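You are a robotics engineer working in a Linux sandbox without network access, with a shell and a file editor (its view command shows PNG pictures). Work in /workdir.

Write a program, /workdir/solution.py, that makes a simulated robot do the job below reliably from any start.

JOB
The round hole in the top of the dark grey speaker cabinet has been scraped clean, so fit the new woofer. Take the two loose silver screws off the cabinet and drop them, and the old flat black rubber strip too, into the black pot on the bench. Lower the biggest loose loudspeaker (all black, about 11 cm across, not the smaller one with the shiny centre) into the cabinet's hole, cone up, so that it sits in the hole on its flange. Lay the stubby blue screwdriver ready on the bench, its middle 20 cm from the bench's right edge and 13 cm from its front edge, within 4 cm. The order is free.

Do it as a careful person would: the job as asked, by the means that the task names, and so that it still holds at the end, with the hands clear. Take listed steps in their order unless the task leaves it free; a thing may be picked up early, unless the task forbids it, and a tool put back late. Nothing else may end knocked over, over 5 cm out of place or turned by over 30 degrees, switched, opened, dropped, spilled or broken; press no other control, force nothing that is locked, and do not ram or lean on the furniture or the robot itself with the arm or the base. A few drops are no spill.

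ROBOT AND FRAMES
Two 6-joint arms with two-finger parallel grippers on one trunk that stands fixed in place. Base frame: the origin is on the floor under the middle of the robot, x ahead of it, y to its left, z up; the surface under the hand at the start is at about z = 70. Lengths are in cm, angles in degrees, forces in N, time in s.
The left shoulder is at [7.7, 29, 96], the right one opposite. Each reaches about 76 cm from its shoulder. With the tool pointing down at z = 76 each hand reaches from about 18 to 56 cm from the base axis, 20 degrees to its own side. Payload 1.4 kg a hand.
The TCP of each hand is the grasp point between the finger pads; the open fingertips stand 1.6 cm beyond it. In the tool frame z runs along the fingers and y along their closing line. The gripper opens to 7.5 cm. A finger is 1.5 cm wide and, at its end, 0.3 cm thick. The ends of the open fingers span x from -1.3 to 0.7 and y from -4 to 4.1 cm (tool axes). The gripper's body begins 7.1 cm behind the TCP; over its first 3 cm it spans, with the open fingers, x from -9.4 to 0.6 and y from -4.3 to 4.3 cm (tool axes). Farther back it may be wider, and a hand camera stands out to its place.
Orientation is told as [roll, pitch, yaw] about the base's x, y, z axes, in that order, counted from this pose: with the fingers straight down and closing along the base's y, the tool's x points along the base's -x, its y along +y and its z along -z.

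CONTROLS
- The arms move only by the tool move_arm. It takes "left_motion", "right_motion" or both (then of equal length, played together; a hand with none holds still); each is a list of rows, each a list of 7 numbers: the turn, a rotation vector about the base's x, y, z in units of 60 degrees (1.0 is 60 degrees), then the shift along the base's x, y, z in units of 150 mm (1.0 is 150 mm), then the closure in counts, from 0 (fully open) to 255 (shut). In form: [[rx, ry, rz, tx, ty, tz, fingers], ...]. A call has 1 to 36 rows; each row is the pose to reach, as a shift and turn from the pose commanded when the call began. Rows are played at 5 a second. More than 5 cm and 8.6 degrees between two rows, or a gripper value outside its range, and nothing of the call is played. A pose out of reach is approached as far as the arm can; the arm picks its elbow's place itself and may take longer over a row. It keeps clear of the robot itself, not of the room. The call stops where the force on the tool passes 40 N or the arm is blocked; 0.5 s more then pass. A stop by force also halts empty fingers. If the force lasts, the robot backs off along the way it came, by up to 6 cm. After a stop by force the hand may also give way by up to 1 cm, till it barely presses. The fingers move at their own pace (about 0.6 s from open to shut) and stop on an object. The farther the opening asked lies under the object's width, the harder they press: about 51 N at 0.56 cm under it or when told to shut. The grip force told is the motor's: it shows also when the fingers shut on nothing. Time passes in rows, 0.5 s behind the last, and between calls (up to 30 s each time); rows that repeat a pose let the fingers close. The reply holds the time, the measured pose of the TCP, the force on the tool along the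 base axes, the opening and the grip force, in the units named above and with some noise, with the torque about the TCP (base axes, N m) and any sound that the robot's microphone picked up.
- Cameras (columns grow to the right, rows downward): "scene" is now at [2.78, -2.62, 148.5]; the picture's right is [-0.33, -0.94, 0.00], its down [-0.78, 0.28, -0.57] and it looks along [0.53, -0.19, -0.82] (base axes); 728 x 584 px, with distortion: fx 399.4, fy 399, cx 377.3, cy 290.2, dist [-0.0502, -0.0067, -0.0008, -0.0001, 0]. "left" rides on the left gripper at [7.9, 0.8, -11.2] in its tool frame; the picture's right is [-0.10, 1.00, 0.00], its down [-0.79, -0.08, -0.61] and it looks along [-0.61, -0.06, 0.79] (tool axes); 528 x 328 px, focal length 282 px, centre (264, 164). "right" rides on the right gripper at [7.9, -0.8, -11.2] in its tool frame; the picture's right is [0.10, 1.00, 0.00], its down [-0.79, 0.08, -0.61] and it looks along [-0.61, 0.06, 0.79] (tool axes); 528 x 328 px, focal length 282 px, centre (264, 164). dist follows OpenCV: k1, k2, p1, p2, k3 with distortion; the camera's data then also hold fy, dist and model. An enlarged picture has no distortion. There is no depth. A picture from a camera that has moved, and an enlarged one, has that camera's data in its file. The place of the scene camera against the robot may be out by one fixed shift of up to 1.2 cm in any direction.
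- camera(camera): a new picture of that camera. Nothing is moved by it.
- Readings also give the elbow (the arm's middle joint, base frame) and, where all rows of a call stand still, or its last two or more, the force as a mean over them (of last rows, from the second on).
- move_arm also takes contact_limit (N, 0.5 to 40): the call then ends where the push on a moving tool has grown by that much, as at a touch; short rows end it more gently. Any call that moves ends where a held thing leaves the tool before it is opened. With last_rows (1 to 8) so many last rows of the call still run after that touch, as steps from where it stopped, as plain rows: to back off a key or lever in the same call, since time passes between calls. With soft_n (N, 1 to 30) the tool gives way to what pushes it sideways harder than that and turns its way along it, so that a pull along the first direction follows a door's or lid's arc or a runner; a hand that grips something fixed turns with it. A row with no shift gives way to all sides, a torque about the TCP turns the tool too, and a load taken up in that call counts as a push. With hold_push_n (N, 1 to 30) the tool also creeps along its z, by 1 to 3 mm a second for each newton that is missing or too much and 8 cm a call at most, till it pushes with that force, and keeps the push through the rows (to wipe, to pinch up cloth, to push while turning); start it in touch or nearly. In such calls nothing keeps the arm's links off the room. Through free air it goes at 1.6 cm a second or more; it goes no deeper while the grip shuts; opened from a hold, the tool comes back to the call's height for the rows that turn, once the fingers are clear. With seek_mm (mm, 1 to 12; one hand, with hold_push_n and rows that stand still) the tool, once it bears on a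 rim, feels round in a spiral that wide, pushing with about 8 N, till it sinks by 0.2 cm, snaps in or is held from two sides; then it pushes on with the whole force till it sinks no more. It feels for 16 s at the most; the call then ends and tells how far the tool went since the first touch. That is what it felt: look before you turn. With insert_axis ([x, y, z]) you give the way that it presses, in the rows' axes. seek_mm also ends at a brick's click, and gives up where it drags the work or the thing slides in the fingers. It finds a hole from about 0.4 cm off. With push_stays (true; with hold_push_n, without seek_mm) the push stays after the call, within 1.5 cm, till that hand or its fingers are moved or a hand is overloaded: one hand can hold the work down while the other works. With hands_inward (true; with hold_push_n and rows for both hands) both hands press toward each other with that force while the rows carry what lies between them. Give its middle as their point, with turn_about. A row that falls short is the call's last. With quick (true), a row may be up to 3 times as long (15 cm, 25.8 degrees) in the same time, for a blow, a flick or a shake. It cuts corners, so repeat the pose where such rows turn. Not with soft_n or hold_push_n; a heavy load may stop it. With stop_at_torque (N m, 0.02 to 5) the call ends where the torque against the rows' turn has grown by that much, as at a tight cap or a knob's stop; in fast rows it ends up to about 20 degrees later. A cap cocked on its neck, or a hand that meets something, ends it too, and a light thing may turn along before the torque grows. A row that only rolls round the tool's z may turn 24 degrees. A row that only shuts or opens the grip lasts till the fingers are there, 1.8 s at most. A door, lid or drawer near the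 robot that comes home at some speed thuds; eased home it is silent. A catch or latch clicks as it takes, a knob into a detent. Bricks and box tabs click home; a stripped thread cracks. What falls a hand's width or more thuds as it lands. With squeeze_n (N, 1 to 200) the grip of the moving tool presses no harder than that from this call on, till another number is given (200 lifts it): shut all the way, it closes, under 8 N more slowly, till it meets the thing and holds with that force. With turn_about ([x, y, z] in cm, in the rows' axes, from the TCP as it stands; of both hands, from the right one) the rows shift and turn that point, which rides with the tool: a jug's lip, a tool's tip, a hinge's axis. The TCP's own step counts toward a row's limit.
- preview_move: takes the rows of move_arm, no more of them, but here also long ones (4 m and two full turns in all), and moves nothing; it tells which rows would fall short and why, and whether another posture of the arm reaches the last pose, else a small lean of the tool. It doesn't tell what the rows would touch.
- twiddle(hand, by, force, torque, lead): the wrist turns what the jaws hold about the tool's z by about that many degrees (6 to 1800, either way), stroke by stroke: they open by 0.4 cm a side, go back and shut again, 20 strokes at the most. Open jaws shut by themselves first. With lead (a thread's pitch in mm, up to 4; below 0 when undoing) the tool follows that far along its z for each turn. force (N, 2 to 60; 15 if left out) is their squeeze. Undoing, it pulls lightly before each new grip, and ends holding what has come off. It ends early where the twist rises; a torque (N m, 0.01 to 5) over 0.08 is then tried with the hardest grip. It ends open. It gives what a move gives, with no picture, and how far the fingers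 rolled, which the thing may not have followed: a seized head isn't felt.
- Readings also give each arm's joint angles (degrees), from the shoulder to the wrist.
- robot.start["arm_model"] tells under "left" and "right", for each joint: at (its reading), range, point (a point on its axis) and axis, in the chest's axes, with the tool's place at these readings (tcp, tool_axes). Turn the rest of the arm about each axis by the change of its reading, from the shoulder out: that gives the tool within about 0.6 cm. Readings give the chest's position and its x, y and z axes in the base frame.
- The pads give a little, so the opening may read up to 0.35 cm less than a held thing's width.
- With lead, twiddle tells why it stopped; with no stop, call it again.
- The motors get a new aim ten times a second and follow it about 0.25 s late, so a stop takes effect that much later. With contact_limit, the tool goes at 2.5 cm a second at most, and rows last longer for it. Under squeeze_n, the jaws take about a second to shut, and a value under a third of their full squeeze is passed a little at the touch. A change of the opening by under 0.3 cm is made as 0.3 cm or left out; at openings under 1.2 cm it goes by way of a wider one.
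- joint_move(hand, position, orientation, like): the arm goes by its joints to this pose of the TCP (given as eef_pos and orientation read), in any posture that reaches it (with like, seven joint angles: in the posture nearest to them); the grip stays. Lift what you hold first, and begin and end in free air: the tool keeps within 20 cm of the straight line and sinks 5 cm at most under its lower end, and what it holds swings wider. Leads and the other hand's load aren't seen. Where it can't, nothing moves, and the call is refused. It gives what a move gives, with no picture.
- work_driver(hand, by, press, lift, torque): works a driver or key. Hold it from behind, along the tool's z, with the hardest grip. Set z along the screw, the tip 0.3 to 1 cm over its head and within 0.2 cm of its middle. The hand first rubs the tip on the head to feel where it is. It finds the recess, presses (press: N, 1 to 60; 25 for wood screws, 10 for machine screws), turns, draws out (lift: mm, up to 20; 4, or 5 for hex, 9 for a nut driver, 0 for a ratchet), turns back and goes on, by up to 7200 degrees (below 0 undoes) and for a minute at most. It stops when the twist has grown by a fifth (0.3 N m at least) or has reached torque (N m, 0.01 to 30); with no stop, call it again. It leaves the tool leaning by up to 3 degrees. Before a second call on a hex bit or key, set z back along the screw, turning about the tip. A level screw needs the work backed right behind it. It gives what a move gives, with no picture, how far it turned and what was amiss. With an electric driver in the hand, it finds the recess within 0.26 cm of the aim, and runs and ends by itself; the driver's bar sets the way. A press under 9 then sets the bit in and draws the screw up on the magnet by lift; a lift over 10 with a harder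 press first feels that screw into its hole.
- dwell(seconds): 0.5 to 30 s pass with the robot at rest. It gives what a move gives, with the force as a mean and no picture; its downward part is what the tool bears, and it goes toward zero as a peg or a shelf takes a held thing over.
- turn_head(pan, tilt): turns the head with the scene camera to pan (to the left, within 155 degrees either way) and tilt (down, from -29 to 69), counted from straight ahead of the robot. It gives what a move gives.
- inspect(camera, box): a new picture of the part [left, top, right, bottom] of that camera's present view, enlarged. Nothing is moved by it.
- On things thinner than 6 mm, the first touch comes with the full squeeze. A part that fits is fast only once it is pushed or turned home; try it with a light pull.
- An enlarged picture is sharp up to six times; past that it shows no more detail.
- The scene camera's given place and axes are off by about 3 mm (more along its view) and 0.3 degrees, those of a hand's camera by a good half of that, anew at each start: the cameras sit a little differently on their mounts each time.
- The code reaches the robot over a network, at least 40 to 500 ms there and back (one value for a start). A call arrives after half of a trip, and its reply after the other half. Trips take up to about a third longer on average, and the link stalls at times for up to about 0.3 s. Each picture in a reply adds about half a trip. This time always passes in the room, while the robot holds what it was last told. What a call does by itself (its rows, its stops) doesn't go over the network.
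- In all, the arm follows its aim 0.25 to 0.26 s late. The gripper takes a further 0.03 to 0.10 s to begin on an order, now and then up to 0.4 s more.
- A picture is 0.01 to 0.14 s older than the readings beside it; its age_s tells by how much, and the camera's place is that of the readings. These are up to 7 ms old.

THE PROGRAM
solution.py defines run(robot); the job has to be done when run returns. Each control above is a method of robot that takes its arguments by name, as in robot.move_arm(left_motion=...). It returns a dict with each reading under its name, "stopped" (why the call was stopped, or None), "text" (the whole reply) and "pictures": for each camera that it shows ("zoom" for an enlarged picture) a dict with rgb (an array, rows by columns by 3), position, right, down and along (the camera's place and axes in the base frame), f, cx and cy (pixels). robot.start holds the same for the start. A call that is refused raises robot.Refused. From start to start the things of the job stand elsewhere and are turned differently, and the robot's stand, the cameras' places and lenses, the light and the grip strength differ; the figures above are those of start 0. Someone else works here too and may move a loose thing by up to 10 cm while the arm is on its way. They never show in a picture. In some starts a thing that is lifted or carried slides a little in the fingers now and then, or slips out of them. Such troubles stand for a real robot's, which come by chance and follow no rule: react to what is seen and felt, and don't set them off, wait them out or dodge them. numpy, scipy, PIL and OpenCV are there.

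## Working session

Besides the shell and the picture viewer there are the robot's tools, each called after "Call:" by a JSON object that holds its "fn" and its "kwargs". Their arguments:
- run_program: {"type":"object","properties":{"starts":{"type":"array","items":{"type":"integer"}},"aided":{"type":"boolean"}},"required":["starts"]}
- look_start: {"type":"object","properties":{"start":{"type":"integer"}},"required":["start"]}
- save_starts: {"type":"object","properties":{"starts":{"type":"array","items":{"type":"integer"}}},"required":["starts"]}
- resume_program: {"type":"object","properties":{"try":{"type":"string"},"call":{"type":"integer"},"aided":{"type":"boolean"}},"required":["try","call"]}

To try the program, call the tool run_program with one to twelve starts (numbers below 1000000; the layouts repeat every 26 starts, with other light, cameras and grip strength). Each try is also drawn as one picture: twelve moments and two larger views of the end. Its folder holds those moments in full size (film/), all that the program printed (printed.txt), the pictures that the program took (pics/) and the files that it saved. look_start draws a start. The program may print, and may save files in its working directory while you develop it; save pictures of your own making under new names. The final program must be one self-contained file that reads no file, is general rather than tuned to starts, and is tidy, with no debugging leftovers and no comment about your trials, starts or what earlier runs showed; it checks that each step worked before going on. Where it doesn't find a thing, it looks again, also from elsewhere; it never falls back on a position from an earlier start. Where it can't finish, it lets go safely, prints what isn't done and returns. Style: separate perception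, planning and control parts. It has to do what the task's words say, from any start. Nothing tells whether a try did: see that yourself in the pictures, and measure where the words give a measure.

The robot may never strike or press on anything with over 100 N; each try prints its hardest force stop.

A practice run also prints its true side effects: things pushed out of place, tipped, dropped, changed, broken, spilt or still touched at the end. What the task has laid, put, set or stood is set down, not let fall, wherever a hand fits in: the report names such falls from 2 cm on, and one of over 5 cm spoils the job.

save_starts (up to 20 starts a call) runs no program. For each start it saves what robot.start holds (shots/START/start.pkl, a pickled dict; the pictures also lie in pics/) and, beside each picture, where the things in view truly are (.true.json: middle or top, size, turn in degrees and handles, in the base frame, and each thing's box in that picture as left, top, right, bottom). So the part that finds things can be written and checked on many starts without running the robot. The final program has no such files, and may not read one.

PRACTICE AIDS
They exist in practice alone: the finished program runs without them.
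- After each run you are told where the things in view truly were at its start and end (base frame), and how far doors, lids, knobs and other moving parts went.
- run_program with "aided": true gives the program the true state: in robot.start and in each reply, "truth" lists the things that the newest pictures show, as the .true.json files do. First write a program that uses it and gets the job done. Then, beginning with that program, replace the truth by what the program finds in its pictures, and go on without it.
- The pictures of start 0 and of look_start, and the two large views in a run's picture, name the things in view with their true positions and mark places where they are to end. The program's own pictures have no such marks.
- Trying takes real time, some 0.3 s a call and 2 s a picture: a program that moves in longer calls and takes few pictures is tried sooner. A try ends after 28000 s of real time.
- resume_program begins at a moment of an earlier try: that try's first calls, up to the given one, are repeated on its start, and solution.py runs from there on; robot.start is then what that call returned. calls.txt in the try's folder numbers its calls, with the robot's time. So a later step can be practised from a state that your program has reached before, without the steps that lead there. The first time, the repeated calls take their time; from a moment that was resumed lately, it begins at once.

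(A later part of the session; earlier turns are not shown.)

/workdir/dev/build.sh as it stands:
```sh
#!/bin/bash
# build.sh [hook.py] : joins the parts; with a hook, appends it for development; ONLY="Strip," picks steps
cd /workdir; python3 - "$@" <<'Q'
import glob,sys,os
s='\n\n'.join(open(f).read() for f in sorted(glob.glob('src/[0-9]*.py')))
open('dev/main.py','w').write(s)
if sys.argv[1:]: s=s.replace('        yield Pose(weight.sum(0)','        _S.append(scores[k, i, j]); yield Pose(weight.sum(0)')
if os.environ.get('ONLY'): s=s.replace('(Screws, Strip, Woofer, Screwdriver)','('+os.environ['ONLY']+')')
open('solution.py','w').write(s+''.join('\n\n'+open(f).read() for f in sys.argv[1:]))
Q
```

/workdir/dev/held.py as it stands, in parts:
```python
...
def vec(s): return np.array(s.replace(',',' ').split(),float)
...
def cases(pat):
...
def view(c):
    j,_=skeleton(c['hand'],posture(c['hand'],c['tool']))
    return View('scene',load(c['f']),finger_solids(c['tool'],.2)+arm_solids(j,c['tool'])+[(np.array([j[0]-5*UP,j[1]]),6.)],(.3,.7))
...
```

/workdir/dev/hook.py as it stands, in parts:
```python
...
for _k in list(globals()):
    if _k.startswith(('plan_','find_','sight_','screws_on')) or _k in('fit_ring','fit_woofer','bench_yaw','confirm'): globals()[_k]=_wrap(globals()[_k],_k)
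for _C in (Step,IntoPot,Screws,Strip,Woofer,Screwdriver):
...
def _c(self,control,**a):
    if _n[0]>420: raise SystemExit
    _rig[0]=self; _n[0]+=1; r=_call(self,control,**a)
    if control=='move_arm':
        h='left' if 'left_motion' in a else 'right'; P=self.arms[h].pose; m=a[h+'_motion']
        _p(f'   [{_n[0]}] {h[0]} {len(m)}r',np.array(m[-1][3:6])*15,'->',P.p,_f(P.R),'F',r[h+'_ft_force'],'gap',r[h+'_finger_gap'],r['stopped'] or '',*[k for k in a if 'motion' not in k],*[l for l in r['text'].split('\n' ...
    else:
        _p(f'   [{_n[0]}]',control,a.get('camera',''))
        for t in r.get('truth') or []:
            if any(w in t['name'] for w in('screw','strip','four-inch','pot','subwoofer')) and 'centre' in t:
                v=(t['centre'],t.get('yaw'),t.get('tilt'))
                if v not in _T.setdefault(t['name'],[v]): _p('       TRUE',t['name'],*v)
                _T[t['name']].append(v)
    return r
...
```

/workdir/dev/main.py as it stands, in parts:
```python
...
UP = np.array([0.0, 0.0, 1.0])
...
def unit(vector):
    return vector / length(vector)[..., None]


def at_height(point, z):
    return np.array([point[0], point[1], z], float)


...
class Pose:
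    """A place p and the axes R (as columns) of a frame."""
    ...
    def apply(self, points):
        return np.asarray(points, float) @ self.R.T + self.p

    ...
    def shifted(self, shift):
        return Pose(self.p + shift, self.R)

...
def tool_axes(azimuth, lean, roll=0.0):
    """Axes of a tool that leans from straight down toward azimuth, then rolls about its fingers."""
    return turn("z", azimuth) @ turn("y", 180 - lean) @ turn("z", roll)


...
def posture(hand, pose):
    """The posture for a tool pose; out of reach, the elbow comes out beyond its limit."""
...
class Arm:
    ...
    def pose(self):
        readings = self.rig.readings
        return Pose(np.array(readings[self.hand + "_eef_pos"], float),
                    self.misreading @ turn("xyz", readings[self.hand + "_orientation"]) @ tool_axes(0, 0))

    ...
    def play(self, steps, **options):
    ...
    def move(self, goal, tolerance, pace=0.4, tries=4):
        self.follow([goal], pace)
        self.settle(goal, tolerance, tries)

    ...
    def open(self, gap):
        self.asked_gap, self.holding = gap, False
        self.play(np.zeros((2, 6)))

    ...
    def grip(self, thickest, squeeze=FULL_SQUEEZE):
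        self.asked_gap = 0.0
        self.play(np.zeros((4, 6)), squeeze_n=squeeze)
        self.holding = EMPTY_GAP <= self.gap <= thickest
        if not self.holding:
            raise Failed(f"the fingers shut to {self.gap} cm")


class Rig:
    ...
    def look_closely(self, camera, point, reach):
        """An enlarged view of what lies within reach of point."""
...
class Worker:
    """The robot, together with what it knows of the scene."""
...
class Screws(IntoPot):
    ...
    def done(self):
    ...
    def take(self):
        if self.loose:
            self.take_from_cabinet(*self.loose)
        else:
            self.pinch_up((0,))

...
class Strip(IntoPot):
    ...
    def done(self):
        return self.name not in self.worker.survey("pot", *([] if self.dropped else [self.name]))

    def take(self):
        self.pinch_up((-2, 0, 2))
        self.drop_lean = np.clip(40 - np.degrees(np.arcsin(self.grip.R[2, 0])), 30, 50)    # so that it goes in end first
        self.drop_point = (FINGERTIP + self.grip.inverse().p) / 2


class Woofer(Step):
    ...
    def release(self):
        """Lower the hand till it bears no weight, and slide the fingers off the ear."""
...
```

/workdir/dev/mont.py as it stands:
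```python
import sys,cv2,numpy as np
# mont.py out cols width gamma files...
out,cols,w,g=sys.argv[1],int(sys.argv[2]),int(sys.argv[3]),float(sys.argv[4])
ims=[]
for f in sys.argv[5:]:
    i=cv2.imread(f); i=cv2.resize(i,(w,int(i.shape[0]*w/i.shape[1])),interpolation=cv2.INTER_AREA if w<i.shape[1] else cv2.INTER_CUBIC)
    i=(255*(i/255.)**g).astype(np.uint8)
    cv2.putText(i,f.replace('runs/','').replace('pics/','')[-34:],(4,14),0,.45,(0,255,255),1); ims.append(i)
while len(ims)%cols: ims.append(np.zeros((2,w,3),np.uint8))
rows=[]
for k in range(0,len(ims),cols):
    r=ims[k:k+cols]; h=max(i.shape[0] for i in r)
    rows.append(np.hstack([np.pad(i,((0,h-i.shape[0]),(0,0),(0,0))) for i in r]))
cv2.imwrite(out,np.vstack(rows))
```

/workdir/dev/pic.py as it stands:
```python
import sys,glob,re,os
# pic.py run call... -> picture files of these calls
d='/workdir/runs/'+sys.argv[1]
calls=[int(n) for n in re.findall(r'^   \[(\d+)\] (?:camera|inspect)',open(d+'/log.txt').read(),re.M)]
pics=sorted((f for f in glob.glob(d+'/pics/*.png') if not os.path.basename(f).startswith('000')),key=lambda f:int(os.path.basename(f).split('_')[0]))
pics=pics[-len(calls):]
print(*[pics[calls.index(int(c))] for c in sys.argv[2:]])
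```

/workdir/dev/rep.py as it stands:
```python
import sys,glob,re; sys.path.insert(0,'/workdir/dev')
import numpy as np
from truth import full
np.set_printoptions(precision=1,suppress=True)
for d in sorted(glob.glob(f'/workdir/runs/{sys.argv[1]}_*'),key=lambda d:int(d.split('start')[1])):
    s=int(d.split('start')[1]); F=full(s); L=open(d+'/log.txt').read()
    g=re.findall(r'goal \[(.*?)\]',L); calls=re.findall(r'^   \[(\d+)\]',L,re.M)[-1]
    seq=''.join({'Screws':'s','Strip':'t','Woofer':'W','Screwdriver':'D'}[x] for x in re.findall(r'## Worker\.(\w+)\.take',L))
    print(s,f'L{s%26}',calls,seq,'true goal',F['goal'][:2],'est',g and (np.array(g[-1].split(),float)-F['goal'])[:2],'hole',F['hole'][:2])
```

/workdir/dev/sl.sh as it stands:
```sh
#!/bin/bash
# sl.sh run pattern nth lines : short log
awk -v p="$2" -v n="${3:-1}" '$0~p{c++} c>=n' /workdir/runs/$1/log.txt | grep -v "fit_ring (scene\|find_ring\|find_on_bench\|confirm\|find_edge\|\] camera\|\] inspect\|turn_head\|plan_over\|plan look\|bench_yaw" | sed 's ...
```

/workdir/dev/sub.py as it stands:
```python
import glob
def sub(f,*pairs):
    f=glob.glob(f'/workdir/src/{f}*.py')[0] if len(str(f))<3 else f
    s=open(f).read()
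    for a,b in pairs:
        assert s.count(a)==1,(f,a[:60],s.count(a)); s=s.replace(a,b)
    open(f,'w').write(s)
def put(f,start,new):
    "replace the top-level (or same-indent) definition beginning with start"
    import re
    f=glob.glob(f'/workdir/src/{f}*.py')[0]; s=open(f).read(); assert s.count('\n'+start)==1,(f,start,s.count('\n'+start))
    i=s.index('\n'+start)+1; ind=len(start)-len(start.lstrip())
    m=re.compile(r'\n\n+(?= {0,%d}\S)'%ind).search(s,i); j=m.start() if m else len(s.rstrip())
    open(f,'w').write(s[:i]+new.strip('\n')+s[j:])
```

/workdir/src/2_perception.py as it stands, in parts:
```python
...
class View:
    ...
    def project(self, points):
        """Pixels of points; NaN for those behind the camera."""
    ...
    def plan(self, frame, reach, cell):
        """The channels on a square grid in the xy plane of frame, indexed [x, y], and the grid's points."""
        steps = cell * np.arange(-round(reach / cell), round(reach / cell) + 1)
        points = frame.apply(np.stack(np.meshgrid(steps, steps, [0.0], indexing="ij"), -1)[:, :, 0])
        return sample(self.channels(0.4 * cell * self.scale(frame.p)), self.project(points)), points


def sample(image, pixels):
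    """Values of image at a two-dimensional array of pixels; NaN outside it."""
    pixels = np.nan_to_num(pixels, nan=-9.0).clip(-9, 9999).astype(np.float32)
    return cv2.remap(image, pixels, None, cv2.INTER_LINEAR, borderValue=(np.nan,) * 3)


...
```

Call:
{"fn": "resume_program", "kwargs": {"try": "027_start81", "call": 65, "aided": true}}

```text
start 81: the program ran to its end; ended at 261 s after 66 calls; force stops 0; side effects: none; picture: runs/031_start81/film.png
truly, at the start (base frame, cm): black rubber strip middle [35.5, 23.3, 70.1], turned -100.0 degrees; new four-inch woofer middle [28.2, -9.6, 72.4], turned -65.0 degrees; round woofer hole top [63.8, -3.7, 82.3], turned -54.0 degrees; stubby screwdriver middle [40.9, -13.9, 71.6], turned 98.0 degrees; repair bench top top [56.5, 39.8, 70.0], turned -90.0 degrees; low black pot middle [47.4, 21.1, 74.3], turned 16.0 degrees; pink repair ticket middle [54.0, 1.2, 70.1], its own corners [[55.1, 4.8, 70.0], [50.3, 1.2, 70.0], [52.9, -2.4, 70.0], [57.7, 1.1, 70.0]], 100% lying open; subwoofer cabinet middle [65.7, -2.3, 80.8], turned -54.0 degrees; terminal tag middle [61.4, 26.8, 75.1], turned -40.0 degrees; right bench drawer middle [37.5, 23.0, 59.7], slid to 0.0 (shut 0.0, open 28.0); amplifier board middle [60.6, 34.7, 76.6], turned -90.0 degrees
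truly, at the end (base frame, cm): black rubber strip middle [35.5, 23.3, 70.1], turned -100.0 degrees; old screw middle [45.9, 19.5, 71.1], turned -19.0 degrees; new four-inch woofer middle [28.2, -9.6, 72.4], turned -65.0 degrees; round woofer hole top [63.8, -3.6, 82.3], turned -54.0 degrees; stubby screwdriver middle [40.9, -13.9, 71.6], turned 98.0 degrees; repair bench top top [56.5, 39.8, 70.0], turned -90.0 degrees
truly, parts that move: right bench drawer slides from 0 (shut) to 280 (open) mm: 0 at the start, 0 to 0 on the way, 0 at the end; radio volume knob turns from 0 (shut) to 270 (open) degrees: 0 at the start, 0 to 0 on the way, 0 at the end; radio tuning knob turns from 0 (shut) to 270 (open) degrees: 0 at the start, 0 to 0 on the way, 0 at the end; radio tone knob turns from 0 (shut) to 270 (open) degrees: 0 at the start, 0 to 0 on the way, 0 at the end
```

```bash
cd /workdir && grep -h "TRUE old screw\|squeeze" runs/030_start79/log.txt runs/031_start81/log.txt | sed 's/  */ /g; s/.*gap/gap/' | tr '\n' ';' | cut -c1-1200; bash dev/build.sh dev/hook.py
```

```text
 TRUE old screw [64.3, -1.2, 87.1] -120.0 80;gap 0.1 squeeze_n; TRUE old screw [39.9, 26.6, 86.6] -6.0 105; TRUE old screw [42.3, 26.5, 81.7] -6.0 108; TRUE old screw [42.2, 29.1, 70.6] 54.0 80;gap 0.59 squeeze_n; TRUE old screw [40.4, 26.2, 87.0] -148.0 118; TRUE old screw [42.7, 26.7, 82.2] -143.0 114; TRUE old screw [41.8, 25.7, 70.6] -159.0 80; TRUE old screw [68.3, 4.8, 87.6] -92.0 0;gap 0.56 squeeze_n; TRUE old screw [44.3, 22.1, 86.1] -94.0 39; TRUE old screw [46.3, 21.6, 82.5] -95.0 38; TRUE old screw [49.7, 22.6, 70.6] 36.0 80;gap 0.59 squeeze_n; TRUE old screw [45.3, 22.3, 85.0] -40.0 29; TRUE old screw [47.9, 21.7, 80.7] -39.0 26; TRUE old screw [45.9, 19.5, 71.1] -19.0 180;
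```

Call:
{"fn": "run_program", "kwargs": {"starts": [106,110,111,115,117,119], "aided": true}}

```text
start 106: the program ran to its end; ended at 763 s after 282 calls; force stops 0; side effects: none; picture: runs/032_start106/film.png
truly, at the start (base frame, cm): black rubber strip middle [31.9, -1.7, 70.1], turned 88.0 degrees; black pot top [52.3, -16.0, 70.4], turned 13.0 degrees; new four-inch woofer middle [27.7, -22.8, 72.4], turned 159.0 degrees; round woofer hole top [42.5, -47.7, 82.3], turned -99.0 degrees; stubby screwdriver middle [19.1, -38.5, 71.6], turned -93.0 degrees; repair bench top top [68.1, -11.8, 70.0], turned -135.0 degrees; subwoofer cabinet middle [44.8, -48.1, 80.8], turned -99.0 degrees; pink repair ticket middle [39.0, -37.3, 70.1], its own corners [[42.4, -35.6, 70.0], [36.4, -34.6, 70.0], [35.7, -39.1, 70.0], [41.6, -40.0, 70.0]], 100% lying open; low black pot middle [52.3, -16.0, 74.3], turned 13.0 degrees; red speaker wire middle [54.0, -39.2, 72.3]; black speaker wire middle [54.3, -38.9, 72.4]; black flat screwdriver middle [39.4, -64.3, 72.9], turned -128.0 degrees; terminal tag middle [62.3, -24.5, 75.1], turned -85.0 degrees
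truly, at the end (base frame, cm): black rubber strip middle [52.1, -16.0, 70.9], turned 5.0 degrees; new four-inch woofer middle [42.0, -47.6, 84.8], turned 147.0 degrees; stubby screwdriver middle [23.3, -25.3, 71.6], turned -126.0 degrees; repair bench top top [68.1, -11.8, 70.0], turned -135.0 degrees; subwoofer cabinet middle [44.8, -48.0, 80.8], turned -98.0 degrees; black flat screwdriver middle [39.4, -64.3, 72.9], turned -128.0 degrees; pink repair ticket middle [39.0, -37.3, 70.1], its own corners [[42.4, -35.6, 70.0], [36.4, -34.6, 70.0], [35.7, -39.1, 70.0], [41.6, -40.0, 70.0]], 100% lying open
truly, parts that move: radio volume knob turns from 0 (shut) to 270 (open) degrees: 0 at the start, 0 to 0 on the way, 0 at the end; right bench drawer slides from 0 (shut) to 280 (open) mm: 0 at the start, 0 to 0 on the way, 0 at the end; radio tuning knob turns from 0 (shut) to 270 (open) degrees: 0 at the start, 0 to 0 on the way, 0 at the end; left bench drawer slides from 0 (shut) to 280 (open) mm: 0 at the start, 0 to 0 on the way, 0 at the end; iron socket switch turns from -12 (shut) to 12 (open) degrees: -12 at the start, -12 to -12 on the way, -12 at the end

start 110: the program ran to its end; ended at 395 s after 197 calls; force stops 0; side effects: none; picture: runs/032_start110/film.png
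truly, at the start (base frame, cm): black rubber strip middle [28.2, 12.8, 70.1], turned -51.0 degrees; new four-inch woofer middle [38.5, 9.6, 72.4], turned 93.0 degrees; round woofer hole top [68.8, 1.3, 82.3], turned -54.0 degrees; stubby screwdriver middle [48.9, -8.8, 71.6], turned -50.0 degrees; repair bench top top [61.5, 44.8, 70.0], turned -90.0 degrees; low black pot middle [47.7, 26.8, 74.3], turned 158.0 degrees; iron socket switch middle [27.2, 0.0, 61.1], turned to -12.0 degrees (shut -12.0, open 12.0); pink repair ticket middle [59.0, 6.2, 70.1], its own corners [[60.1, 9.8, 70.0], [55.3, 6.2, 70.0], [57.9, 2.6, 70.0], [62.8, 6.1, 70.0]], 100% lying open; right bench drawer middle [42.5, 28.0, 59.7], slid to 0.0 (shut 0.0, open 28.0)
truly, at the end (base frame, cm): black rubber strip middle [47.8, 27.0, 70.5], turned 1.0 degrees; new four-inch woofer middle [68.4, 1.2, 84.8], turned 97.0 degrees; stubby screwdriver middle [40.2, 3.0, 71.6], turned -55.0 degrees; repair bench top top [61.5, 44.8, 70.0], turned -90.0 degrees
truly, parts that move: iron socket switch turns from -12 (shut) to 12 (open) degrees: -12 at the start, -12 to -12 on the way, -12 at the end; right bench drawer slides from 0 (shut) to 280 (open) mm: 0 at the start, 0 to 0 on the way, 0 at the end; radio volume knob turns from 0 (shut) to 270 (open) degrees: 0 at the start, 0 to 0 on the way, 0 at the end; radio tuning knob turns from 0 (shut) to 270 (open) degrees: 0 at the start, 0 to 0 on the way, 0 at the end
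strip: the fingers shut to 0.0 cm
screwdriver: the fingers shut to 0.0 cm

start 111: the program ran to its end; ended at 412 s after 188 calls; force stops 0; side effects: none; picture: runs/032_start111/film.png
truly, at the start (base frame, cm): black rubber strip middle [22.7, 11.7, 70.1], turned -10.0 degrees; black pot top [37.7, 17.5, 70.4], turned 36.0 degrees; new four-inch woofer middle [28.0, -6.1, 72.4], turned -91.0 degrees; round woofer hole top [58.8, -8.7, 82.3], turned -54.0 degrees; stubby screwdriver middle [38.5, -18.1, 71.6], turned -27.0 degrees; repair bench top top [51.5, 34.8, 70.0], turned -90.0 degrees; low black pot middle [37.7, 17.5, 74.3], turned 36.0 degrees; terminal tag middle [56.4, 21.8, 75.1], turned -40.0 degrees; pink repair ticket middle [49.0, -3.8, 70.1], its own corners [[50.1, -0.2, 70.0], [45.3, -3.8, 70.0], [47.9, -7.4, 70.0], [52.7, -3.9, 70.0]], 100% lying open; subwoofer cabinet middle [60.7, -7.3, 80.8], turned -54.0 degrees; amplifier board middle [55.6, 29.7, 76.6], turned -90.0 degrees; three-inch woofer middle [59.9, 24.4, 76.7], turned -78.0 degrees; radio volume knob middle [54.1, 41.0, 80.6], turned to 0.0 degrees (shut 0.0, open 270.0); radio tuning knob middle [54.1, 43.3, 80.6], turned to 0.0 degrees (shut 0.0, open 270.0); square speaker box middle [60.5, 25.3, 72.6], turned -90.0 degrees; black speaker wire middle [60.9, 5.8, 72.4]
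truly, at the end (base frame, cm): black rubber strip middle [36.4, 18.5, 73.4], turned -18.0 degrees; black pot top [38.1, 17.3, 70.4], turned 36.0 degrees; old screw middle [41.8, 18.3, 70.6], turned -126.0 degrees; new four-inch woofer middle [58.8, -8.3, 84.8], turned -30.0 degrees; stubby screwdriver middle [28.0, -7.2, 71.6], turned 68.0 degrees; repair bench top top [51.5, 34.8, 70.0], turned -90.0 degrees
truly, parts that move: radio volume knob turns from 0 (shut) to 270 (open) degrees: 0 at the start, 0 to 0 on the way, 0 at the end; radio tuning knob turns from 0 (shut) to 270 (open) degrees: 0 at the start, 0 to 0 on the way, 0 at the end; right bench drawer slides from 0 (shut) to 280 (open) mm: 0 at the start, 0 to 0 on the way, 0 at the end; radio tone knob turns from 0 (shut) to 270 (open) degrees: 0 at the start, 0 to 0 on the way, 0 at the end

start 115: the program ran to its end; ended at 354 s after 179 calls; force stops 0; side effects: none; picture: runs/032_start115/film.png
truly, at the start (base frame, cm): black rubber strip middle [38.3, 21.2, 70.1], turned -88.0 degrees; new four-inch woofer middle [34.0, -12.2, 72.4], turned 89.0 degrees; round woofer hole top [68.8, -3.7, 82.3], turned -54.0 degrees; stubby screwdriver middle [47.2, -12.6, 71.6], turned 28.0 degrees; repair bench top top [61.5, 39.8, 70.0], turned -90.0 degrees; low black pot middle [47.2, 23.3, 74.3], turned 35.0 degrees; iron socket switch middle [27.2, -5.0, 61.1], turned to -12.0 degrees (shut -12.0, open 12.0); right bench drawer middle [42.5, 23.0, 59.7], slid to 0.0 (shut 0.0, open 28.0)
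truly, at the end (base frame, cm): black rubber strip middle [47.5, 22.7, 70.5], turned -176.0 degrees; old screw middle [49.6, 24.2, 70.6], turned 90.0 degrees; new four-inch woofer middle [68.8, -3.3, 84.8], turned 152.0 degrees; stubby screwdriver middle [39.9, -2.5, 71.6], turned 23.0 degrees; repair bench top top [61.5, 39.8, 70.0], turned -90.0 degrees
truly, parts that move: iron socket switch turns from -12 (shut) to 12 (open) degrees: -12 at the start, -12 to -12 on the way, -12 at the end; right bench drawer slides from 0 (shut) to 280 (open) mm: 0 at the start, 0 to 0 on the way, 0 at the end; lighter key slides from 0 (shut) to 4 (open) mm: -0 at the start, -0 to -0 on the way, -0 at the end; radio volume knob turns from 0 (shut) to 270 (open) degrees: 0 at the start, 0 to 0 on the way, 0 at the end; radio tuning knob turns from 0 (shut) to 270 (open) degrees: 0 at the start, 0 to 0 on the way, 0 at the end; radio tone knob turns from 0 (shut) to 270 (open) degrees: 0 at the start, 0 to 0 on the way, 0 at the end
strip: the fingers shut to 0.0 cm
woofer: the left arm was stopped: stopped in row 9 (left hand): the arm was blocked; the commanded pose is now the measured one

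start 117: the program ran to its end; ended at 793 s after 320 calls; force stops 0; side effects: none; picture: runs/032_start117/film.png
truly, at the start (base frame, cm): black rubber strip middle [38.0, 2.1, 70.1], turned 58.0 degrees; black pot top [43.7, 13.0, 70.4], turned -11.0 degrees; new four-inch woofer middle [32.2, -17.1, 72.4], turned -124.0 degrees; round woofer hole top [68.8, -8.7, 82.3], turned -54.0 degrees; stubby screwdriver middle [46.5, -17.8, 71.6], turned -143.0 degrees; repair bench top top [61.5, 34.8, 70.0], turned -90.0 degrees; low black pot middle [43.7, 13.0, 74.3], turned -11.0 degrees; iron socket switch middle [27.2, -10.0, 61.1], turned to -12.0 degrees (shut -12.0, open 12.0)
truly, at the end (base frame, cm): black rubber strip middle [44.1, 13.1, 70.9], turned 160.0 degrees; black pot top [43.7, 13.0, 70.4], turned -11.0 degrees; old screw middle [45.1, 10.1, 70.6], turned 115.0 degrees; new four-inch woofer middle [67.8, -7.4, 87.2], turned -109.0 degrees; stubby screwdriver middle [39.7, -7.7, 71.6], turned -143.0 degrees; repair bench top top [61.5, 34.8, 70.0], turned -90.0 degrees
truly, parts that move: iron socket switch turns from -12 (shut) to 12 (open) degrees: -12 at the start, -12 to -12 on the way, -12 at the end; right bench drawer slides from 0 (shut) to 280 (open) mm: 0 at the start, 0 to 0 on the way, 0 at the end; radio volume knob turns from 0 (shut) to 270 (open) degrees: 0 at the start, 0 to 0 on the way, 0 at the end; radio tuning knob turns from 0 (shut) to 270 (open) degrees: 0 at the start, 0 to 0 on the way, 0 at the end; radio tone knob turns from 0 (shut) to 270 (open) degrees: 0 at the start, 0 to 0 on the way, 0 at the end
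woofer: it can't be seen in the fingers
woofer: it slipped out of the fingers
woofer: can't find the woofer
woofer: can't find the woofer
woofer: can't find the woofer
Not done: the woofer in the cabinet's hole

start 119: the program ran to its end; ended at 358 s after 170 calls; force stops 0; side effects: none; picture: runs/032_start119/film.png
truly, at the start (base frame, cm): black rubber strip middle [39.9, 12.9, 70.1], turned 117.0 degrees; new four-inch woofer middle [45.0, -0.3, 72.4], turned 18.0 degrees; stubby screwdriver middle [45.9, -13.9, 71.6], turned -87.0 degrees; repair bench top top [61.5, 39.8, 70.0], turned -90.0 degrees; low black pot middle [54.0, 23.1, 74.3], turned -150.0 degrees; iron socket switch middle [27.2, -5.0, 61.1], turned to -12.0 degrees (shut -12.0, open 12.0); right bench drawer middle [42.5, 23.0, 59.7], slid to 0.0 (shut 0.0, open 28.0)
truly, at the end (base frame, cm): black rubber strip middle [54.5, 23.1, 71.4], turned 170.0 degrees; new four-inch woofer middle [68.5, -3.5, 84.8], turned 167.0 degrees; stubby screwdriver middle [39.3, -3.2, 71.6], turned -93.0 degrees; repair bench top top [61.5, 39.8, 70.0], turned -90.0 degrees
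truly, parts that move: iron socket switch turns from -12 (shut) to 12 (open) degrees: -12 at the start, -12 to -12 on the way, -12 at the end; right bench drawer slides from 0 (shut) to 280 (open) mm: 0 at the start, 0 to 0 on the way, 0 at the end; radio volume knob turns from 0 (shut) to 270 (open) degrees: 0 at the start, 0 to 0 on the way, 0 at the end; radio tuning knob turns from 0 (shut) to 270 (open) degrees: 0 at the start, 0 to 0 on the way, 0 at the end; radio tone knob turns from 0 (shut) to 270 (open) degrees: 0 at the start, 0 to 0 on the way, 0 at the end
woofer: it slipped out of the fingers
```

```bash
cd /workdir && python3 dev/rep.py 032; bash dev/sl.sh 032_start117 Woofer.take 1 48 140; echo; grep -B9 -A8 -m1 "!! Worker.Woofer" runs/032_start115/log.txt | sed 's/  */ /g' | grep -v "camera\|inspect\|fit_ring\|find_" | cut -c1-130; echo; grep -B7 -A8 -m1 "!! Worker.Woofer" runs/032_start119/log.txt | sed 's/  */ /g'| grep -v "camera\|inspect\|fit_ring\|find_" | cut -c1-130
```

```text
106 L2 282 sstWWDD true goal [ 22.5 -25.6] est [-0.   0.8] hole [ 42.5 -47.7]
110 L6 197 ssttWDD true goal [39.   2.8] est [-0.6  0.2] hole [68.8  1.3]
111 L7 188 sstWD true goal [29.  -7.2] est [0.7 0.1] hole [58.8 -8.7]
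115 L11 179 ssttWD true goal [39.  -2.2] est [0.3 0.9] hole [68.8 -3.7]
117 L13 320 sstWD true goal [39.  -7.2] est [-0.5 -0.4] hole [68.8 -8.7]
119 L15 170 sstWWD true goal [39.  -2.2] est [-0.3 -0.2] hole [68.8 -3.7]
## Woofer.take
 plan reach it (6.76 (left <[-0.19 6.33 0.18] y170 t115.0> -10 -90 [0. 0. 1.]))
 [107] l 2r [0. 0. 0.] -> [15.06 51.78 104.51] az68/23 F [-0.4, 0.1, -0.6] gap 7.47 
 [108] l 36r [10.92 -60.36 -17.06] -> [26.06 -8.32 87.89] az-88/35 F [0.7, 1.8, 2.0] gap 7.47 
 fit_woofer (left <[31.3 -17.43 74.8] y11 t0.0> 3.00) -> <[31.9 -16.28 74.2] y11 t2.6>
 [110] l 2r [0. 0. 0.] -> [25.95 -8.44 87.75] az-85/35 F [0.1, 0.7, 0.5] gap 2.76 
 [111] l 14r [5.14 0.9 -11.69] -> [30.96 -7.58 76.1] az-89/65 F [-3.5, 0.9, 5.6] gap 2.76 
 [112] l 9r [-0.01 -2.94 -1.37] -> [31.07 -10.32 74.82] az-88/65 F [-1.1, 1.6, 2.0] gap 2.76 
 [113] l 4r [0. 0. 0.] -> [31.29 -11.57 76.84] az-90/70 F [-0.9, -1.3, 2.3] gap 0.23 squeeze_n
 [114] l 21r [0.08 -0.07 13.86] -> [30.08 -9.18 84.42] az-89/59 F [2.1, -1.7, -10.1] gap 0.16 
## Woofer.put
 plan seat it from this grasp (3.28 <[63.82 -3.59 88.11] y-155 t92.0>)
 plan show it to the camera (1.85 <[63.82 -3.59 99.11] y-155 t92.0>)
 plan_showing (. left <[63.82 -3.59 99.11] y-155 t92.0> (([[-0.13 -0.19 0.08]
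 [2.99 -0.09 1.53]
 [4.97 0.11 4.34]
 [5.27 0.35 7.76]
 [3.81 0.57 10.87]
 [0.99 0.7 12.84]
 [-2.44 0.73 13.14]
 [-5.56 0.62 11.69]
 [-7.53 0.43 8.88]
 [-7.83 0.19 5.46]
 [-6.38 -0.03 2.34]
 [-3.56 -0.17 0.38]] 0.50) ([[-0.69 4.82 2.93]
 [1.5 4.92 4.33]
 [2.07 5.1 6.86]
 [0.67 5.25 9.05]
 [-1.87 5.29 9.61]
 [-4.07 5.19 8.22]
 [-4.63 5.02 5.69]
 [-3.23 4.86 3.5]] 0.50))) -> <[63.82 -3.59 99.11] y-155 t92.0>
 [115] l 36r [34.03 6. 13.21] -> [65.03 -4.87 96.68] az-64/87 F [-14.2, 3.3, -2.2] gap 0.25 
 TRUE new four-inch woofer [67.3, -10.2, 92.0] -105.0 25
 fit_woofer (scene <[69.09 -10.21 96.01] y126 t7.4>) -> None
 fit_woofer (scene <[71.1 -7.47 96.1] y161 t7.4>) -> None
 fit_woofer (scene <[65.88 -11.31 96.18] y91 t7.4>) -> None
 fit_woofer (scene <[71.18 -4.09 96.42] y-164 t7.4>) -> None
 fit_woofer (scene <[62.63 -10.38 96.55] y56 t7.4>) -> None
 !! Woofer.put it can't be seen in the fingers
 [117] l 10r [0.02 -0.01 7.23] -> [65.74 -5.04 101.03] az-64/85 F [-10.7, 3.9, -6.6] gap 0.23 
 [118] l 5r [-0.5 0.04 1.86] -> [64.96 -4.76 109.2] az-64/93 F [-0.9, 0.6, -1.0] gap 0.0 stopped in row 5 (left hand): the held thing left t
## Step.let_go
 [119] l 2r [0. 0. 0.] -> [65. -4.81 109.08] az-64/93 F [-3.9, 0.4, -0.9] gap 0.99 
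 [120] l 9r [-1.77 3.63 3.04] -> [63.41 -1.43 110.95] az-64/93 F [10.3, -3.7, -1.3] gap 0.99 
## Woofer.done
 [121] l 23r [-5.49 44.63 -1.59] -> [58.11 43.44 110.43] az-4/63 F [5.3, 2.3, 2.5] gap 0.99 
 [122] l 23r [-43.28 8.83 -5.84] -> [14.64 52.45 104.9] az67/22 F [0.4, 0.0, 0.2] gap 0.99 

 [ 2.8 5.26 9.21]
 [ 0.2 5.25 9.09]
 [-1.56 5.12 7.18]
 [-1.45 4.94 4.59]] 0.50))) -> <[66.68 3.63 99.14] y-150 t92.0>
 [134] l 36r [30.02 11. 12.77] -> [67.26 3.43 96.81] az-59/86 F [0.2, -0.5, -6.2] gap 0.18 
 TRUE new four-inch woofer [71.1, -2.8, 92.2] 152.0 8
 fit_woofer (scene <[69.08 -2.86 96.3 ] y100 t9.3>) -> <[70.56 -1.9 94.75] y107 t8.2>
 [136] l 9r [-2.3 -1.16 1.81] -> [65.25 2.94 94.48] az-59/82 F [1.5, 0.1, -2.8] gap 0.18 stopped in row 9 (left hand): the arm was
 !! Worker.Woofer.put the left arm was stopped: stopped in row 9 (left hand): the arm was blocked; the commanded pose is now the m
 [137] l 10r [ 0.05 -0.01 7.22] -> [65.69 3. 98.39] az-59/80 F [-6.4, 0.0, -7.2] gap 0.18 
 [138] l 5r [-0.35 -0.14 2.17] -> [ 65.82 2.93 100.42] az-59/81 F [-0.7, 0.5, -8.0] gap 0.18 
## Worker.Woofer.put
 plan seat it from this grasp (2.26 <[66.05 3.48 88.16] y-150 t92.0>)
 plan_showing (. left <[66.05 3.48 99.16] y-150 t92.0> (([[-0.53 -0.19 0.09]
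 [ 2.91 -0.18 0.18]
 [ 5.84 -0.06 1.97]

 [ 0.96 5.12 7.18]
 [-0.8 5.25 9.09]
 [-3.4 5.26 9.21]
 [-5.31 5.14 7.45]
 [-5.43 4.96 4.86]
 [-3.67 4.82 2.95]] 0.50))) -> <[63.27 1.18 99.39] y-155 t92.0>
 [109] l 36r [26.13 -1.87 13.34] -> [38.18 -2.02 98.57] az-81/72 F [0.7, -0.6, 0.4] gap 0.0 stopped in row 14 (left hand): the hel
 !! Worker.Woofer.put it slipped out of the fingers
## Worker.Step.let_go
 [110] l 2r [0. 0. 0.] -> [38.18 -2.03 98.57] az-81/72 F [0.2, 0.7, -0.3] gap 1.01 
 [111] l 10r [-0.57 3.91 4.12] -> [ 37.62 1.9 102.08] az-81/71 F [-0.8, -0.6, -2.8] gap 1.01 
## Worker.Woofer.done
 [112] l 33r [-22.89 50.13 1.91] -> [ 14.97 52.07 104.43] az67/22 F [1.5, -1.0, -0.6] gap 1.01 
 TRUE new four-inch woofer [37.8, 12.6, 72.4] 136.0 0
 fit_woofer (scene <[67.98 -3.62 87.32] y36 t0.0> 4) -> None
```

```bash
cd /workdir && python3 - <<'Q'
import sys; sys.path.insert(0,'dev')
from sub import *
sub('dev/hook.py',("_k.startswith(('plan_','find_'","_k.startswith(('find_'"),("r['stopped'] or '',","r['stopped'] or '',*(['q',r[h+'_joint angles']] if r['stopped'] else []),"))
Q
cat > dev/t_w.py <<'Q'
from held import *
for d in sorted(glob.glob('/workdir/runs/'+sys.argv[1])):
    L=open(d+'/log.txt').read()
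    for blk in L.split('## Worker.Woofer.take')[1:]:
        m=re.search(r'plan reach it \(\S+ \((\w+) .*> (-?\d+) (-?\d+) ',blk)
        if not m or 'Woofer.put' not in blk: continue
        hand,skew,roll=m[1],int(m[2]),int(m[3]); put=blk.split('## Worker.Woofer.put')[1].split('##')[0]
        g=re.search(r'plan show it.*?<\[(.*?)\]',put)
        mv=re.findall(r'\] [lr] \d+r \[(.*?)\] -> \[(.*?)\] az(-?\d+)/(\d+) F (\[.*?\]) gap (\S+)( stopped)?',put)
        T=re.search(r'TRUE new four-inch woofer \[(.*?)\] (\S+) (\S+)',put)
        if not mv: continue
        P=Pose(vec(mv[0][1]),tool_axes(int(mv[0][2]),int(mv[0][3]),roll))
        print(d[-12:],hand[0],skew,roll,'goal',g and vec(g[1]),'q',posture(hand,P).round().astype(int),'T',T and (vec(T[1])[2].item(),T[3]),' '.join(f'{vec(a)[2]:+.1f}>{vec(b)[2]:.1f}/{l}'+('!' if s else '') for a,b,_,l,F,gap,s in mv[:5]))
Q
python3 dev/t_w.py "0[23][2-6]_*"
```

```text
/022_start54 l -30 -90 goal None q [-44  42 110 -37 -49 -71] T None +6.7>89.2/74
/022_start54 r 20 -90 goal None q [  8  27  94  51 -78  -9] T (94.8, '10') +17.2>101.5/78 -4.2>97.5/81 +7.7>104.8/81
/022_start54 r 20 -90 goal None q [  8  29  90  62 -77   1] T (94.7, '12') +16.7>101.4/77 -3.4>98.7/83 -0.5>98.4/80 -0.3>97.6/80 +7.1>104.2/80
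/022_start54 r 10 -90 goal None q [  8  29  90  68 -77   6] T (94.5, '12') +16.4>101.5/77 -3.5>98.2/81 -0.1>98.4/80 -0.2>97.9/80 +0.1>98.4/80
/022_start54 r 10 -90 goal None q [  9  27  93  60 -78   0] T (95.5, '11') +16.6>101.5/78 -3.4>98.0/80 +0.0>98.4/79 -0.2>97.6/80 +0.3>98.4/80
/022_start54 r 10 -90 goal None q [ 10  25  95  54 -78  -6] T (94.9, '11') +16.6>102.0/78 -4.3>97.9/81 +0.1>98.5/80 -0.3>97.9/81 +0.1>98.4/80
/022_start57 l -10 -90 goal None q [-11  61  63 -24 -54 -82] T (93.4, '11') +13.5>96.8/84 +0.2>96.5/85 -3.1>93.7/85 +0.6>94.2/86 -3.3>90.9/86
/022_start59 l 10 -90 goal None q [-19  46  89 -34 -43 -82] T (92.1, '10') +13.2>97.7/82 -1.1>96.5/86 -2.1>94.9/86 +0.7>94.9/86 -3.5>92.3/86
/022_start60 l 0 -90 goal None q [-11  58  71 -30 -49 -83] T (92.8, '9') +12.2>96.5/84 +0.1>97.0/85 -2.8>93.6/85 +1.3>93.9/85 -4.5>90.8/87
/022_start60 l 0 -90 goal None q [-11  58  71 -28 -49 -82] T (92.6, '8') +12.5>96.3/83 +0.1>96.8/86 -2.6>93.6/85 +1.5>94.7/86 -3.7>92.1/86
/022_start61 r 10 90 goal None q [  4  38 106 -45  48  83] T (95.2, '7') +14.5>97.4/84 -1.3>96.5/85 +0.6>96.4/85 +0.7>96.4/85 +0.6>96.8/86
/022_start62 l 10 -90 goal None q [-63  61  51  -1 -48 -74] T (93.7, '8') +14.6>98.5/76 -1.6>96.6/85 +0.7>96.0/85 +0.9>95.8/85 +1.1>97.1/86
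/022_start68 r 10 90 goal None q [  3  32 117 -50  46  84] T (92.6, '13') +12.5>97.6/84 -1.5>96.7/86 +7.2>102.0/85
/022_start68 l 0 -90 goal None q [-19  47  89 -35 -46 -82] T (93.8, '6') +11.4>96.8/82 -0.8>96.4/85 +0.5>95.9/85 +0.7>95.9/85 +0.9>96.2/86
/022_start69 l -20 -90 goal None q [-13  62  62 -25 -52 -82] T (94.9, '6') +12.4>96.4/84 +0.9>96.0/85 +1.0>96.5/86 +0.6>97.7/86 -4.6>94.4/86Traceback (most recent call last):
  File "/workdir/dev/t_w.py", line 3, in <module>
    L=open(d+'/log.txt').read()
      ~~~~^^^^^^^^^^^^^^
FileNotFoundError: [Errno 2] No such file or directory: '/workdir/runs/023_start60/log.txt'
```

```bash
cd /workdir && python3 dev/t_w.py "02[56]_*"; python3 dev/t_w.py "032_*"; python3 dev/mont.py /tmp/m.png 3 560 0.7 $(python3 dev/pic.py 032_start117 116) $(python3 dev/pic.py 032_start115 135) $(python3 dev/pic.py 032_start117 123)
```

```text
/025_start54 l -30 -90 goal None q [-44  41 109 -33 -50 -69] T None +6.7>89.4/73
/025_start54 r 20 90 goal None q [-50 -10 155 -44  51  81] T (97.7, '14') +16.0>101.9/83 -3.7>99.0/81 -3.8>95.3/80 -3.1>92.3/80 -2.3>90.1/81
/025_start57 l 0 -90 goal None q [-12  62  67 -32 -49 -85] T (93.1, '12') +12.7>96.0/86 +1.3>96.9/87 +0.4>97.0/88 -4.4>93.7/88 -2.7>90.7/88
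/025_start60 l 0 -90 goal None q [-12  60  70 -34 -49 -85] T (91.7, '8') +12.0>95.9/86 +2.9>98.5/88 +0.0>98.2/88 -4.5>94.7/88 +0.2>94.3/88
/025_start61 r 20 90 goal None q [  6  37 110 -48  42  85] T (95.6, '12') +13.7>97.3/84 -2.1>95.4/88 +0.5>95.5/88 -3.9>92.7/88 -2.8>89.4/88
/025_start68 r 10 90 goal None q [  3  31 116 -44  45  81] T (92.3, '17') +11.9>97.0/81 +1.7>97.9/84 +0.5>98.5/84 -4.3>95.7/84 -0.4>95.0/84
/025_start69 l 30 -90 goal None q [-13  62  65 -29 -40 -85] T (92.9, '8') +12.4>95.8/84 +0.5>96.5/88 +0.8>96.6/88 -3.7>94.0/88 +0.0>93.6/88
/026_start54 l -30 -90 goal None q [-44  43 109 -36 -50 -70] T None +6.6>89.0/74
/026_start54 r 20 -90 goal None q [  7  38  78  80 -78  17] T (98.0, '11') +15.3>100.8/79 -0.4>100.0/78 +7.7>107.4/78
/026_start54 r 10 -90 goal None q [  9  28  94  57 -79  -1] T (97.9, '12') +16.2>101.0/79 -0.5>100.3/80 -2.3>98.5/80 -0.3>97.8/80 -3.3>95.2/80
/026_start59 l 10 -90 goal None q [-19  48  91 -42 -44 -85] T (92.3, '13') +12.3>96.8/85 +2.2>98.0/88 +0.3>98.0/88 -4.2>95.8/89 -0.6>95.0/88
/026_start61 l 20 -90 goal None q [-16  53  80 -33 -41 -84] T (92.7, '9') +12.9>96.7/83 +0.4>96.9/87 +0.7>97.0/88 -3.9>94.1/88 -2.7>90.8/88
/026_start74 l 20 -90 goal None q [-16  71  48 -24 -43 -86] T (93.6, '7') +12.6>96.1/86 -0.6>95.1/87 +1.0>95.4/87 -3.7>93.2/88 -0.0>92.6/88
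/026_start75 l 20 90 goal None q [-54 -10  85  50  10  83] T (92.6, '13') +34.5>120.1/55 -23.7>95.3/86 +2.4>96.2/88 +0.9>97.0/88 -4.3>94.9/88
032_start106 r 0 -90 goal [ 31.9  -5.8 100.5] q [ 70  23 103  55 -76   1] T (95.6, '17') +14.7>99.4/76 +1.1>100.5/80 -1.9>98.7/80 -0.4>98.8/80 -4.3>94.8/80
032_start110 l -30 -90 goal [62.3  5.2 98.5] q [ -9  59  74 -38 -56 -85] T (90.4, '12') +11.1>95.6/87 +4.3>98.3/87 +1.2>99.6/88 -4.3>97.3/88 -0.6>95.9/88
032_start111 l 10 -90 goal [57.  -2.3 99.4] q [-18  48  90 -41 -44 -85] T (92.3, '15') +12.3>97.1/85 +2.1>97.5/87 +0.9>98.4/88 -4.2>96.3/89 -0.7>95.5/88
032_start115 l 20 -90 goal [66.7  3.6 99.1] q [-10  66  56 -26 -49 -85] T (92.2, '8') +12.8>96.8/86 +1.8>94.5/82! +7.2>98.4/80 +2.2>100.4/81
032_start117 l -10 -90 goal [63.8 -3.6 99.1] q [-18  70  49 -25 -46 -87] T (92.0, '25') +13.2>96.7/87 +7.2>101.0/85 +1.9>109.2/93!
032_start119 l -20 -90 goal [63.3  1.2 99.4] q [-25  18 119 -16 -52 -65] T None +13.3>98.6/72!
032_start119 l 10 -90 goal [65.3  2.4 99.4] q [-12  63  64 -29 -47 -85] T (91.9, '10') +11.8>95.8/85 +2.2>96.4/87 +1.2>97.8/88 -4.4>95.6/88 -0.7>94.8/88
```

View /tmp/m.png

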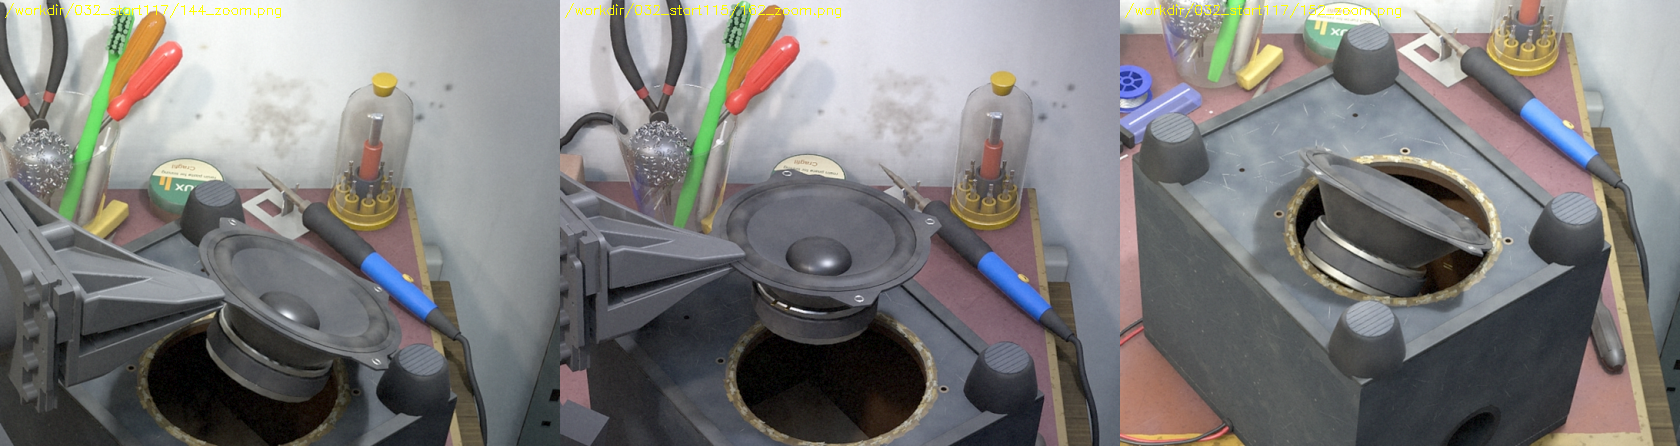

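```bash
cd /workdir && cat > dev/t_g.py <<'Q'
from held import *
ims=[]
for pat in sys.argv[1:]:
  for c in cases('/workdir/runs/'+pat):
    v=view(c); T=c['true']; tip=c['tool'].apply((0,0,1.0))-1.0*UP
    fr=Pose(tip,np.c_[v.axes[1],v.axes[0],-v.axes[2]]); _,pts=v.plan(fr,4.5,.03)
    i=(255*(np.nan_to_num(sample(v.rgb,v.project(pts)))[...,::-1]/255)**.65).astype(np.uint8).copy()
    cv2.putText(i,c['f'].split('/')[3][-12:]+f" s{c['skew']} t{T[2]:.0f}",(3,14),0,.5,(0,255,255),1); ims.append(i)
while len(ims)%6: ims.append(0*ims[0])
cv2.imwrite('/tmp/m.png',np.vstack([np.hstack(ims[k:k+6]) for k in range(0,len(ims),6)]))
Q
python3 dev/t_g.py "025_*" "026_start[67]*" "026_start59" "032_*"
```

```text
(no output)
```

View /tmp/m.png

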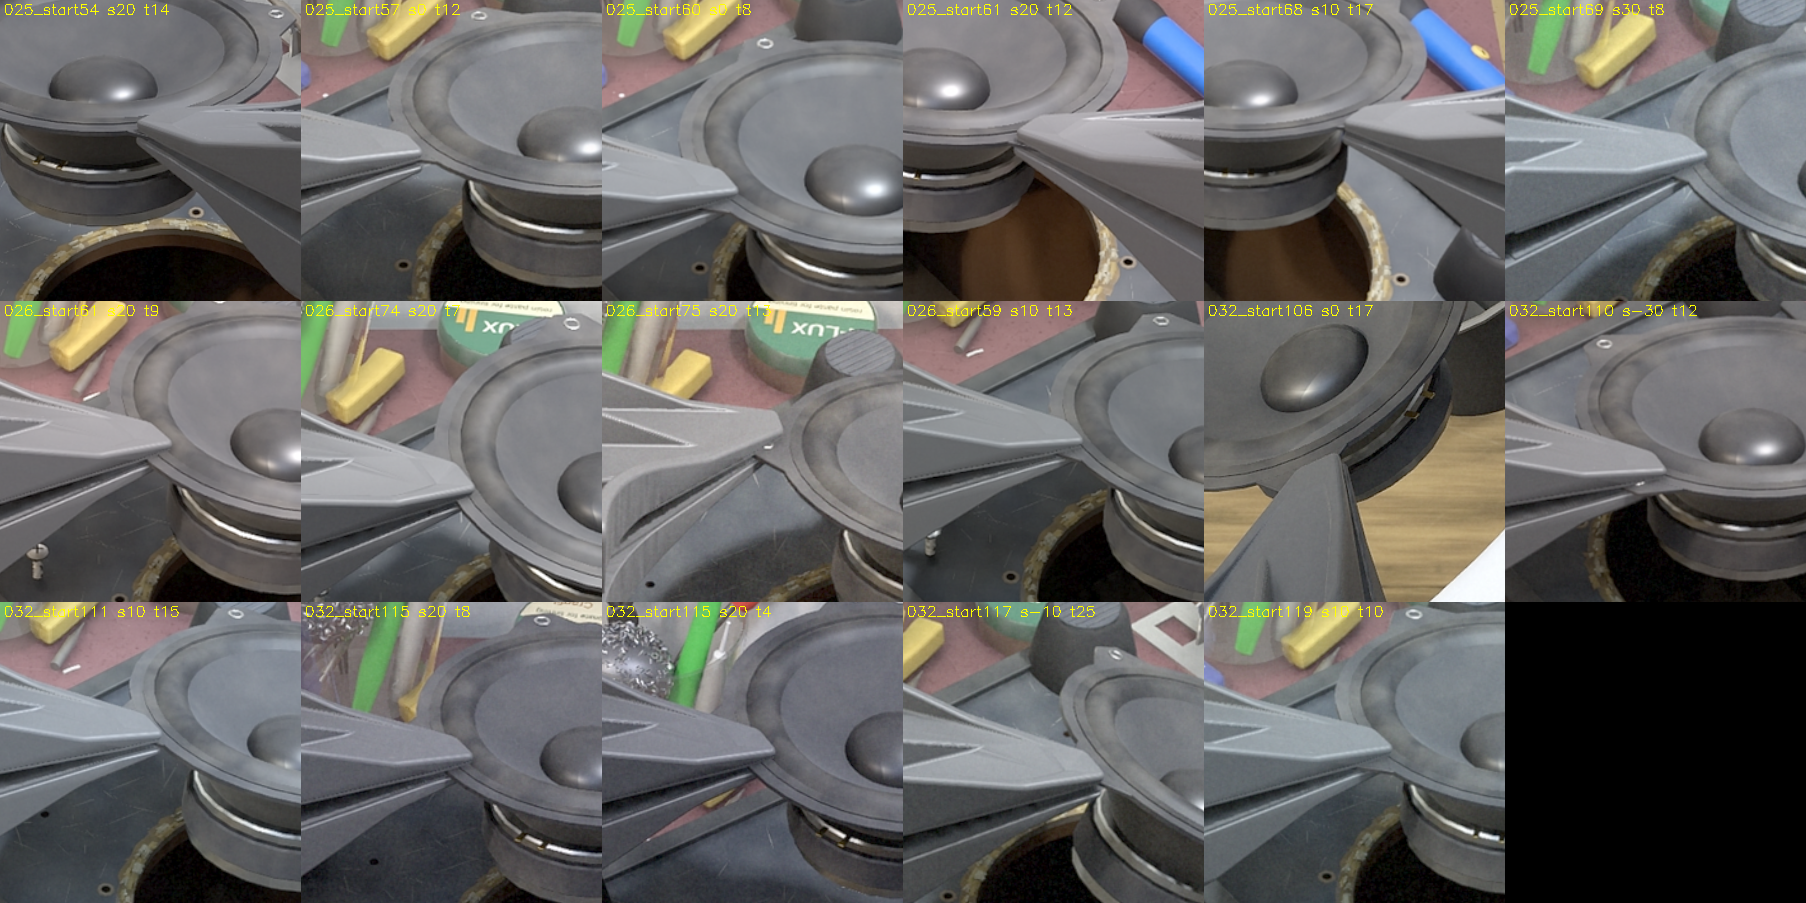

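```bash
cd /workdir && cat > dev/x2.py <<'Q'
def _run(robot):
    w=Worker(robot); W=Woofer(w); rig=w.rig; shots=[]
    def shot(tag):
        arm=W.arm; v=rig.look_closely(arm.hand,arm.pose.apply((0,0,1.2)),3.5)
        s=np.sign(arm.pose.R[2,1]); fr=arm.pose@Pose(np.array([0.0,0,1.6]),np.array([[0,0,1],[-s,0,0],[0,1,0.]])); _,pts=v.plan(fr,3,.025)
        i=(255*(np.nan_to_num(sample(v.rgb,v.project(pts)))[...,::-1]/255)**.6).astype(np.uint8).copy()
        cv2.putText(i,f'{tag} g{arm.gap}',(3,14),0,.5,(0,255,255),1); shots.append(i)
    def head():
        arm=W.arm; tip=arm.pose.apply((0,0,1.0))-.5*UP; v=rig.look_closely('scene',tip,7)
        _,pts=v.plan(Pose(tip,np.c_[v.axes[1],v.axes[0],-v.axes[2]]),4.2,.035)
        shots.append((255*(np.nan_to_num(sample(v.rgb,v.project(pts)))[...,::-1]/255)**.6).astype(np.uint8).copy())
    for n in range(4):
        def pinch():
            arm=W.arm; shot('open'); 
            if n%2:
                arm.open(1.4); shot('1.4')
                rise=-arm.pose.R[2,2]; arm.asked_gap=0.0
                step=np.r_[0,0,0,rise*(5*UP+4*unit(at_height(arm.pose.R[:,2],0)))]
                arm.play([step*k for k in (.3,.65,1,1)],squeeze_n=200)
            else: shots.append(0*shots[-1])
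            arm.grip(2.8); shot('shut')
        W.pinch=pinch; W.lifted=False; W.done(); W.take(); shot('lift'); head(); arm=W.arm
        arm.move((W.origin@W.grip).shifted(3.5*UP),1.0,pace=.2,tries=1); w.scene.poses['woofer']=W.origin; W.release()
        cv2.imwrite('shots.png',np.vstack([np.hstack(shots[k:k+5]) for k in range(0,len(shots),5)]))
Q
bash dev/build.sh dev/hook.py dev/x2.py
```

```text
(no output)
```

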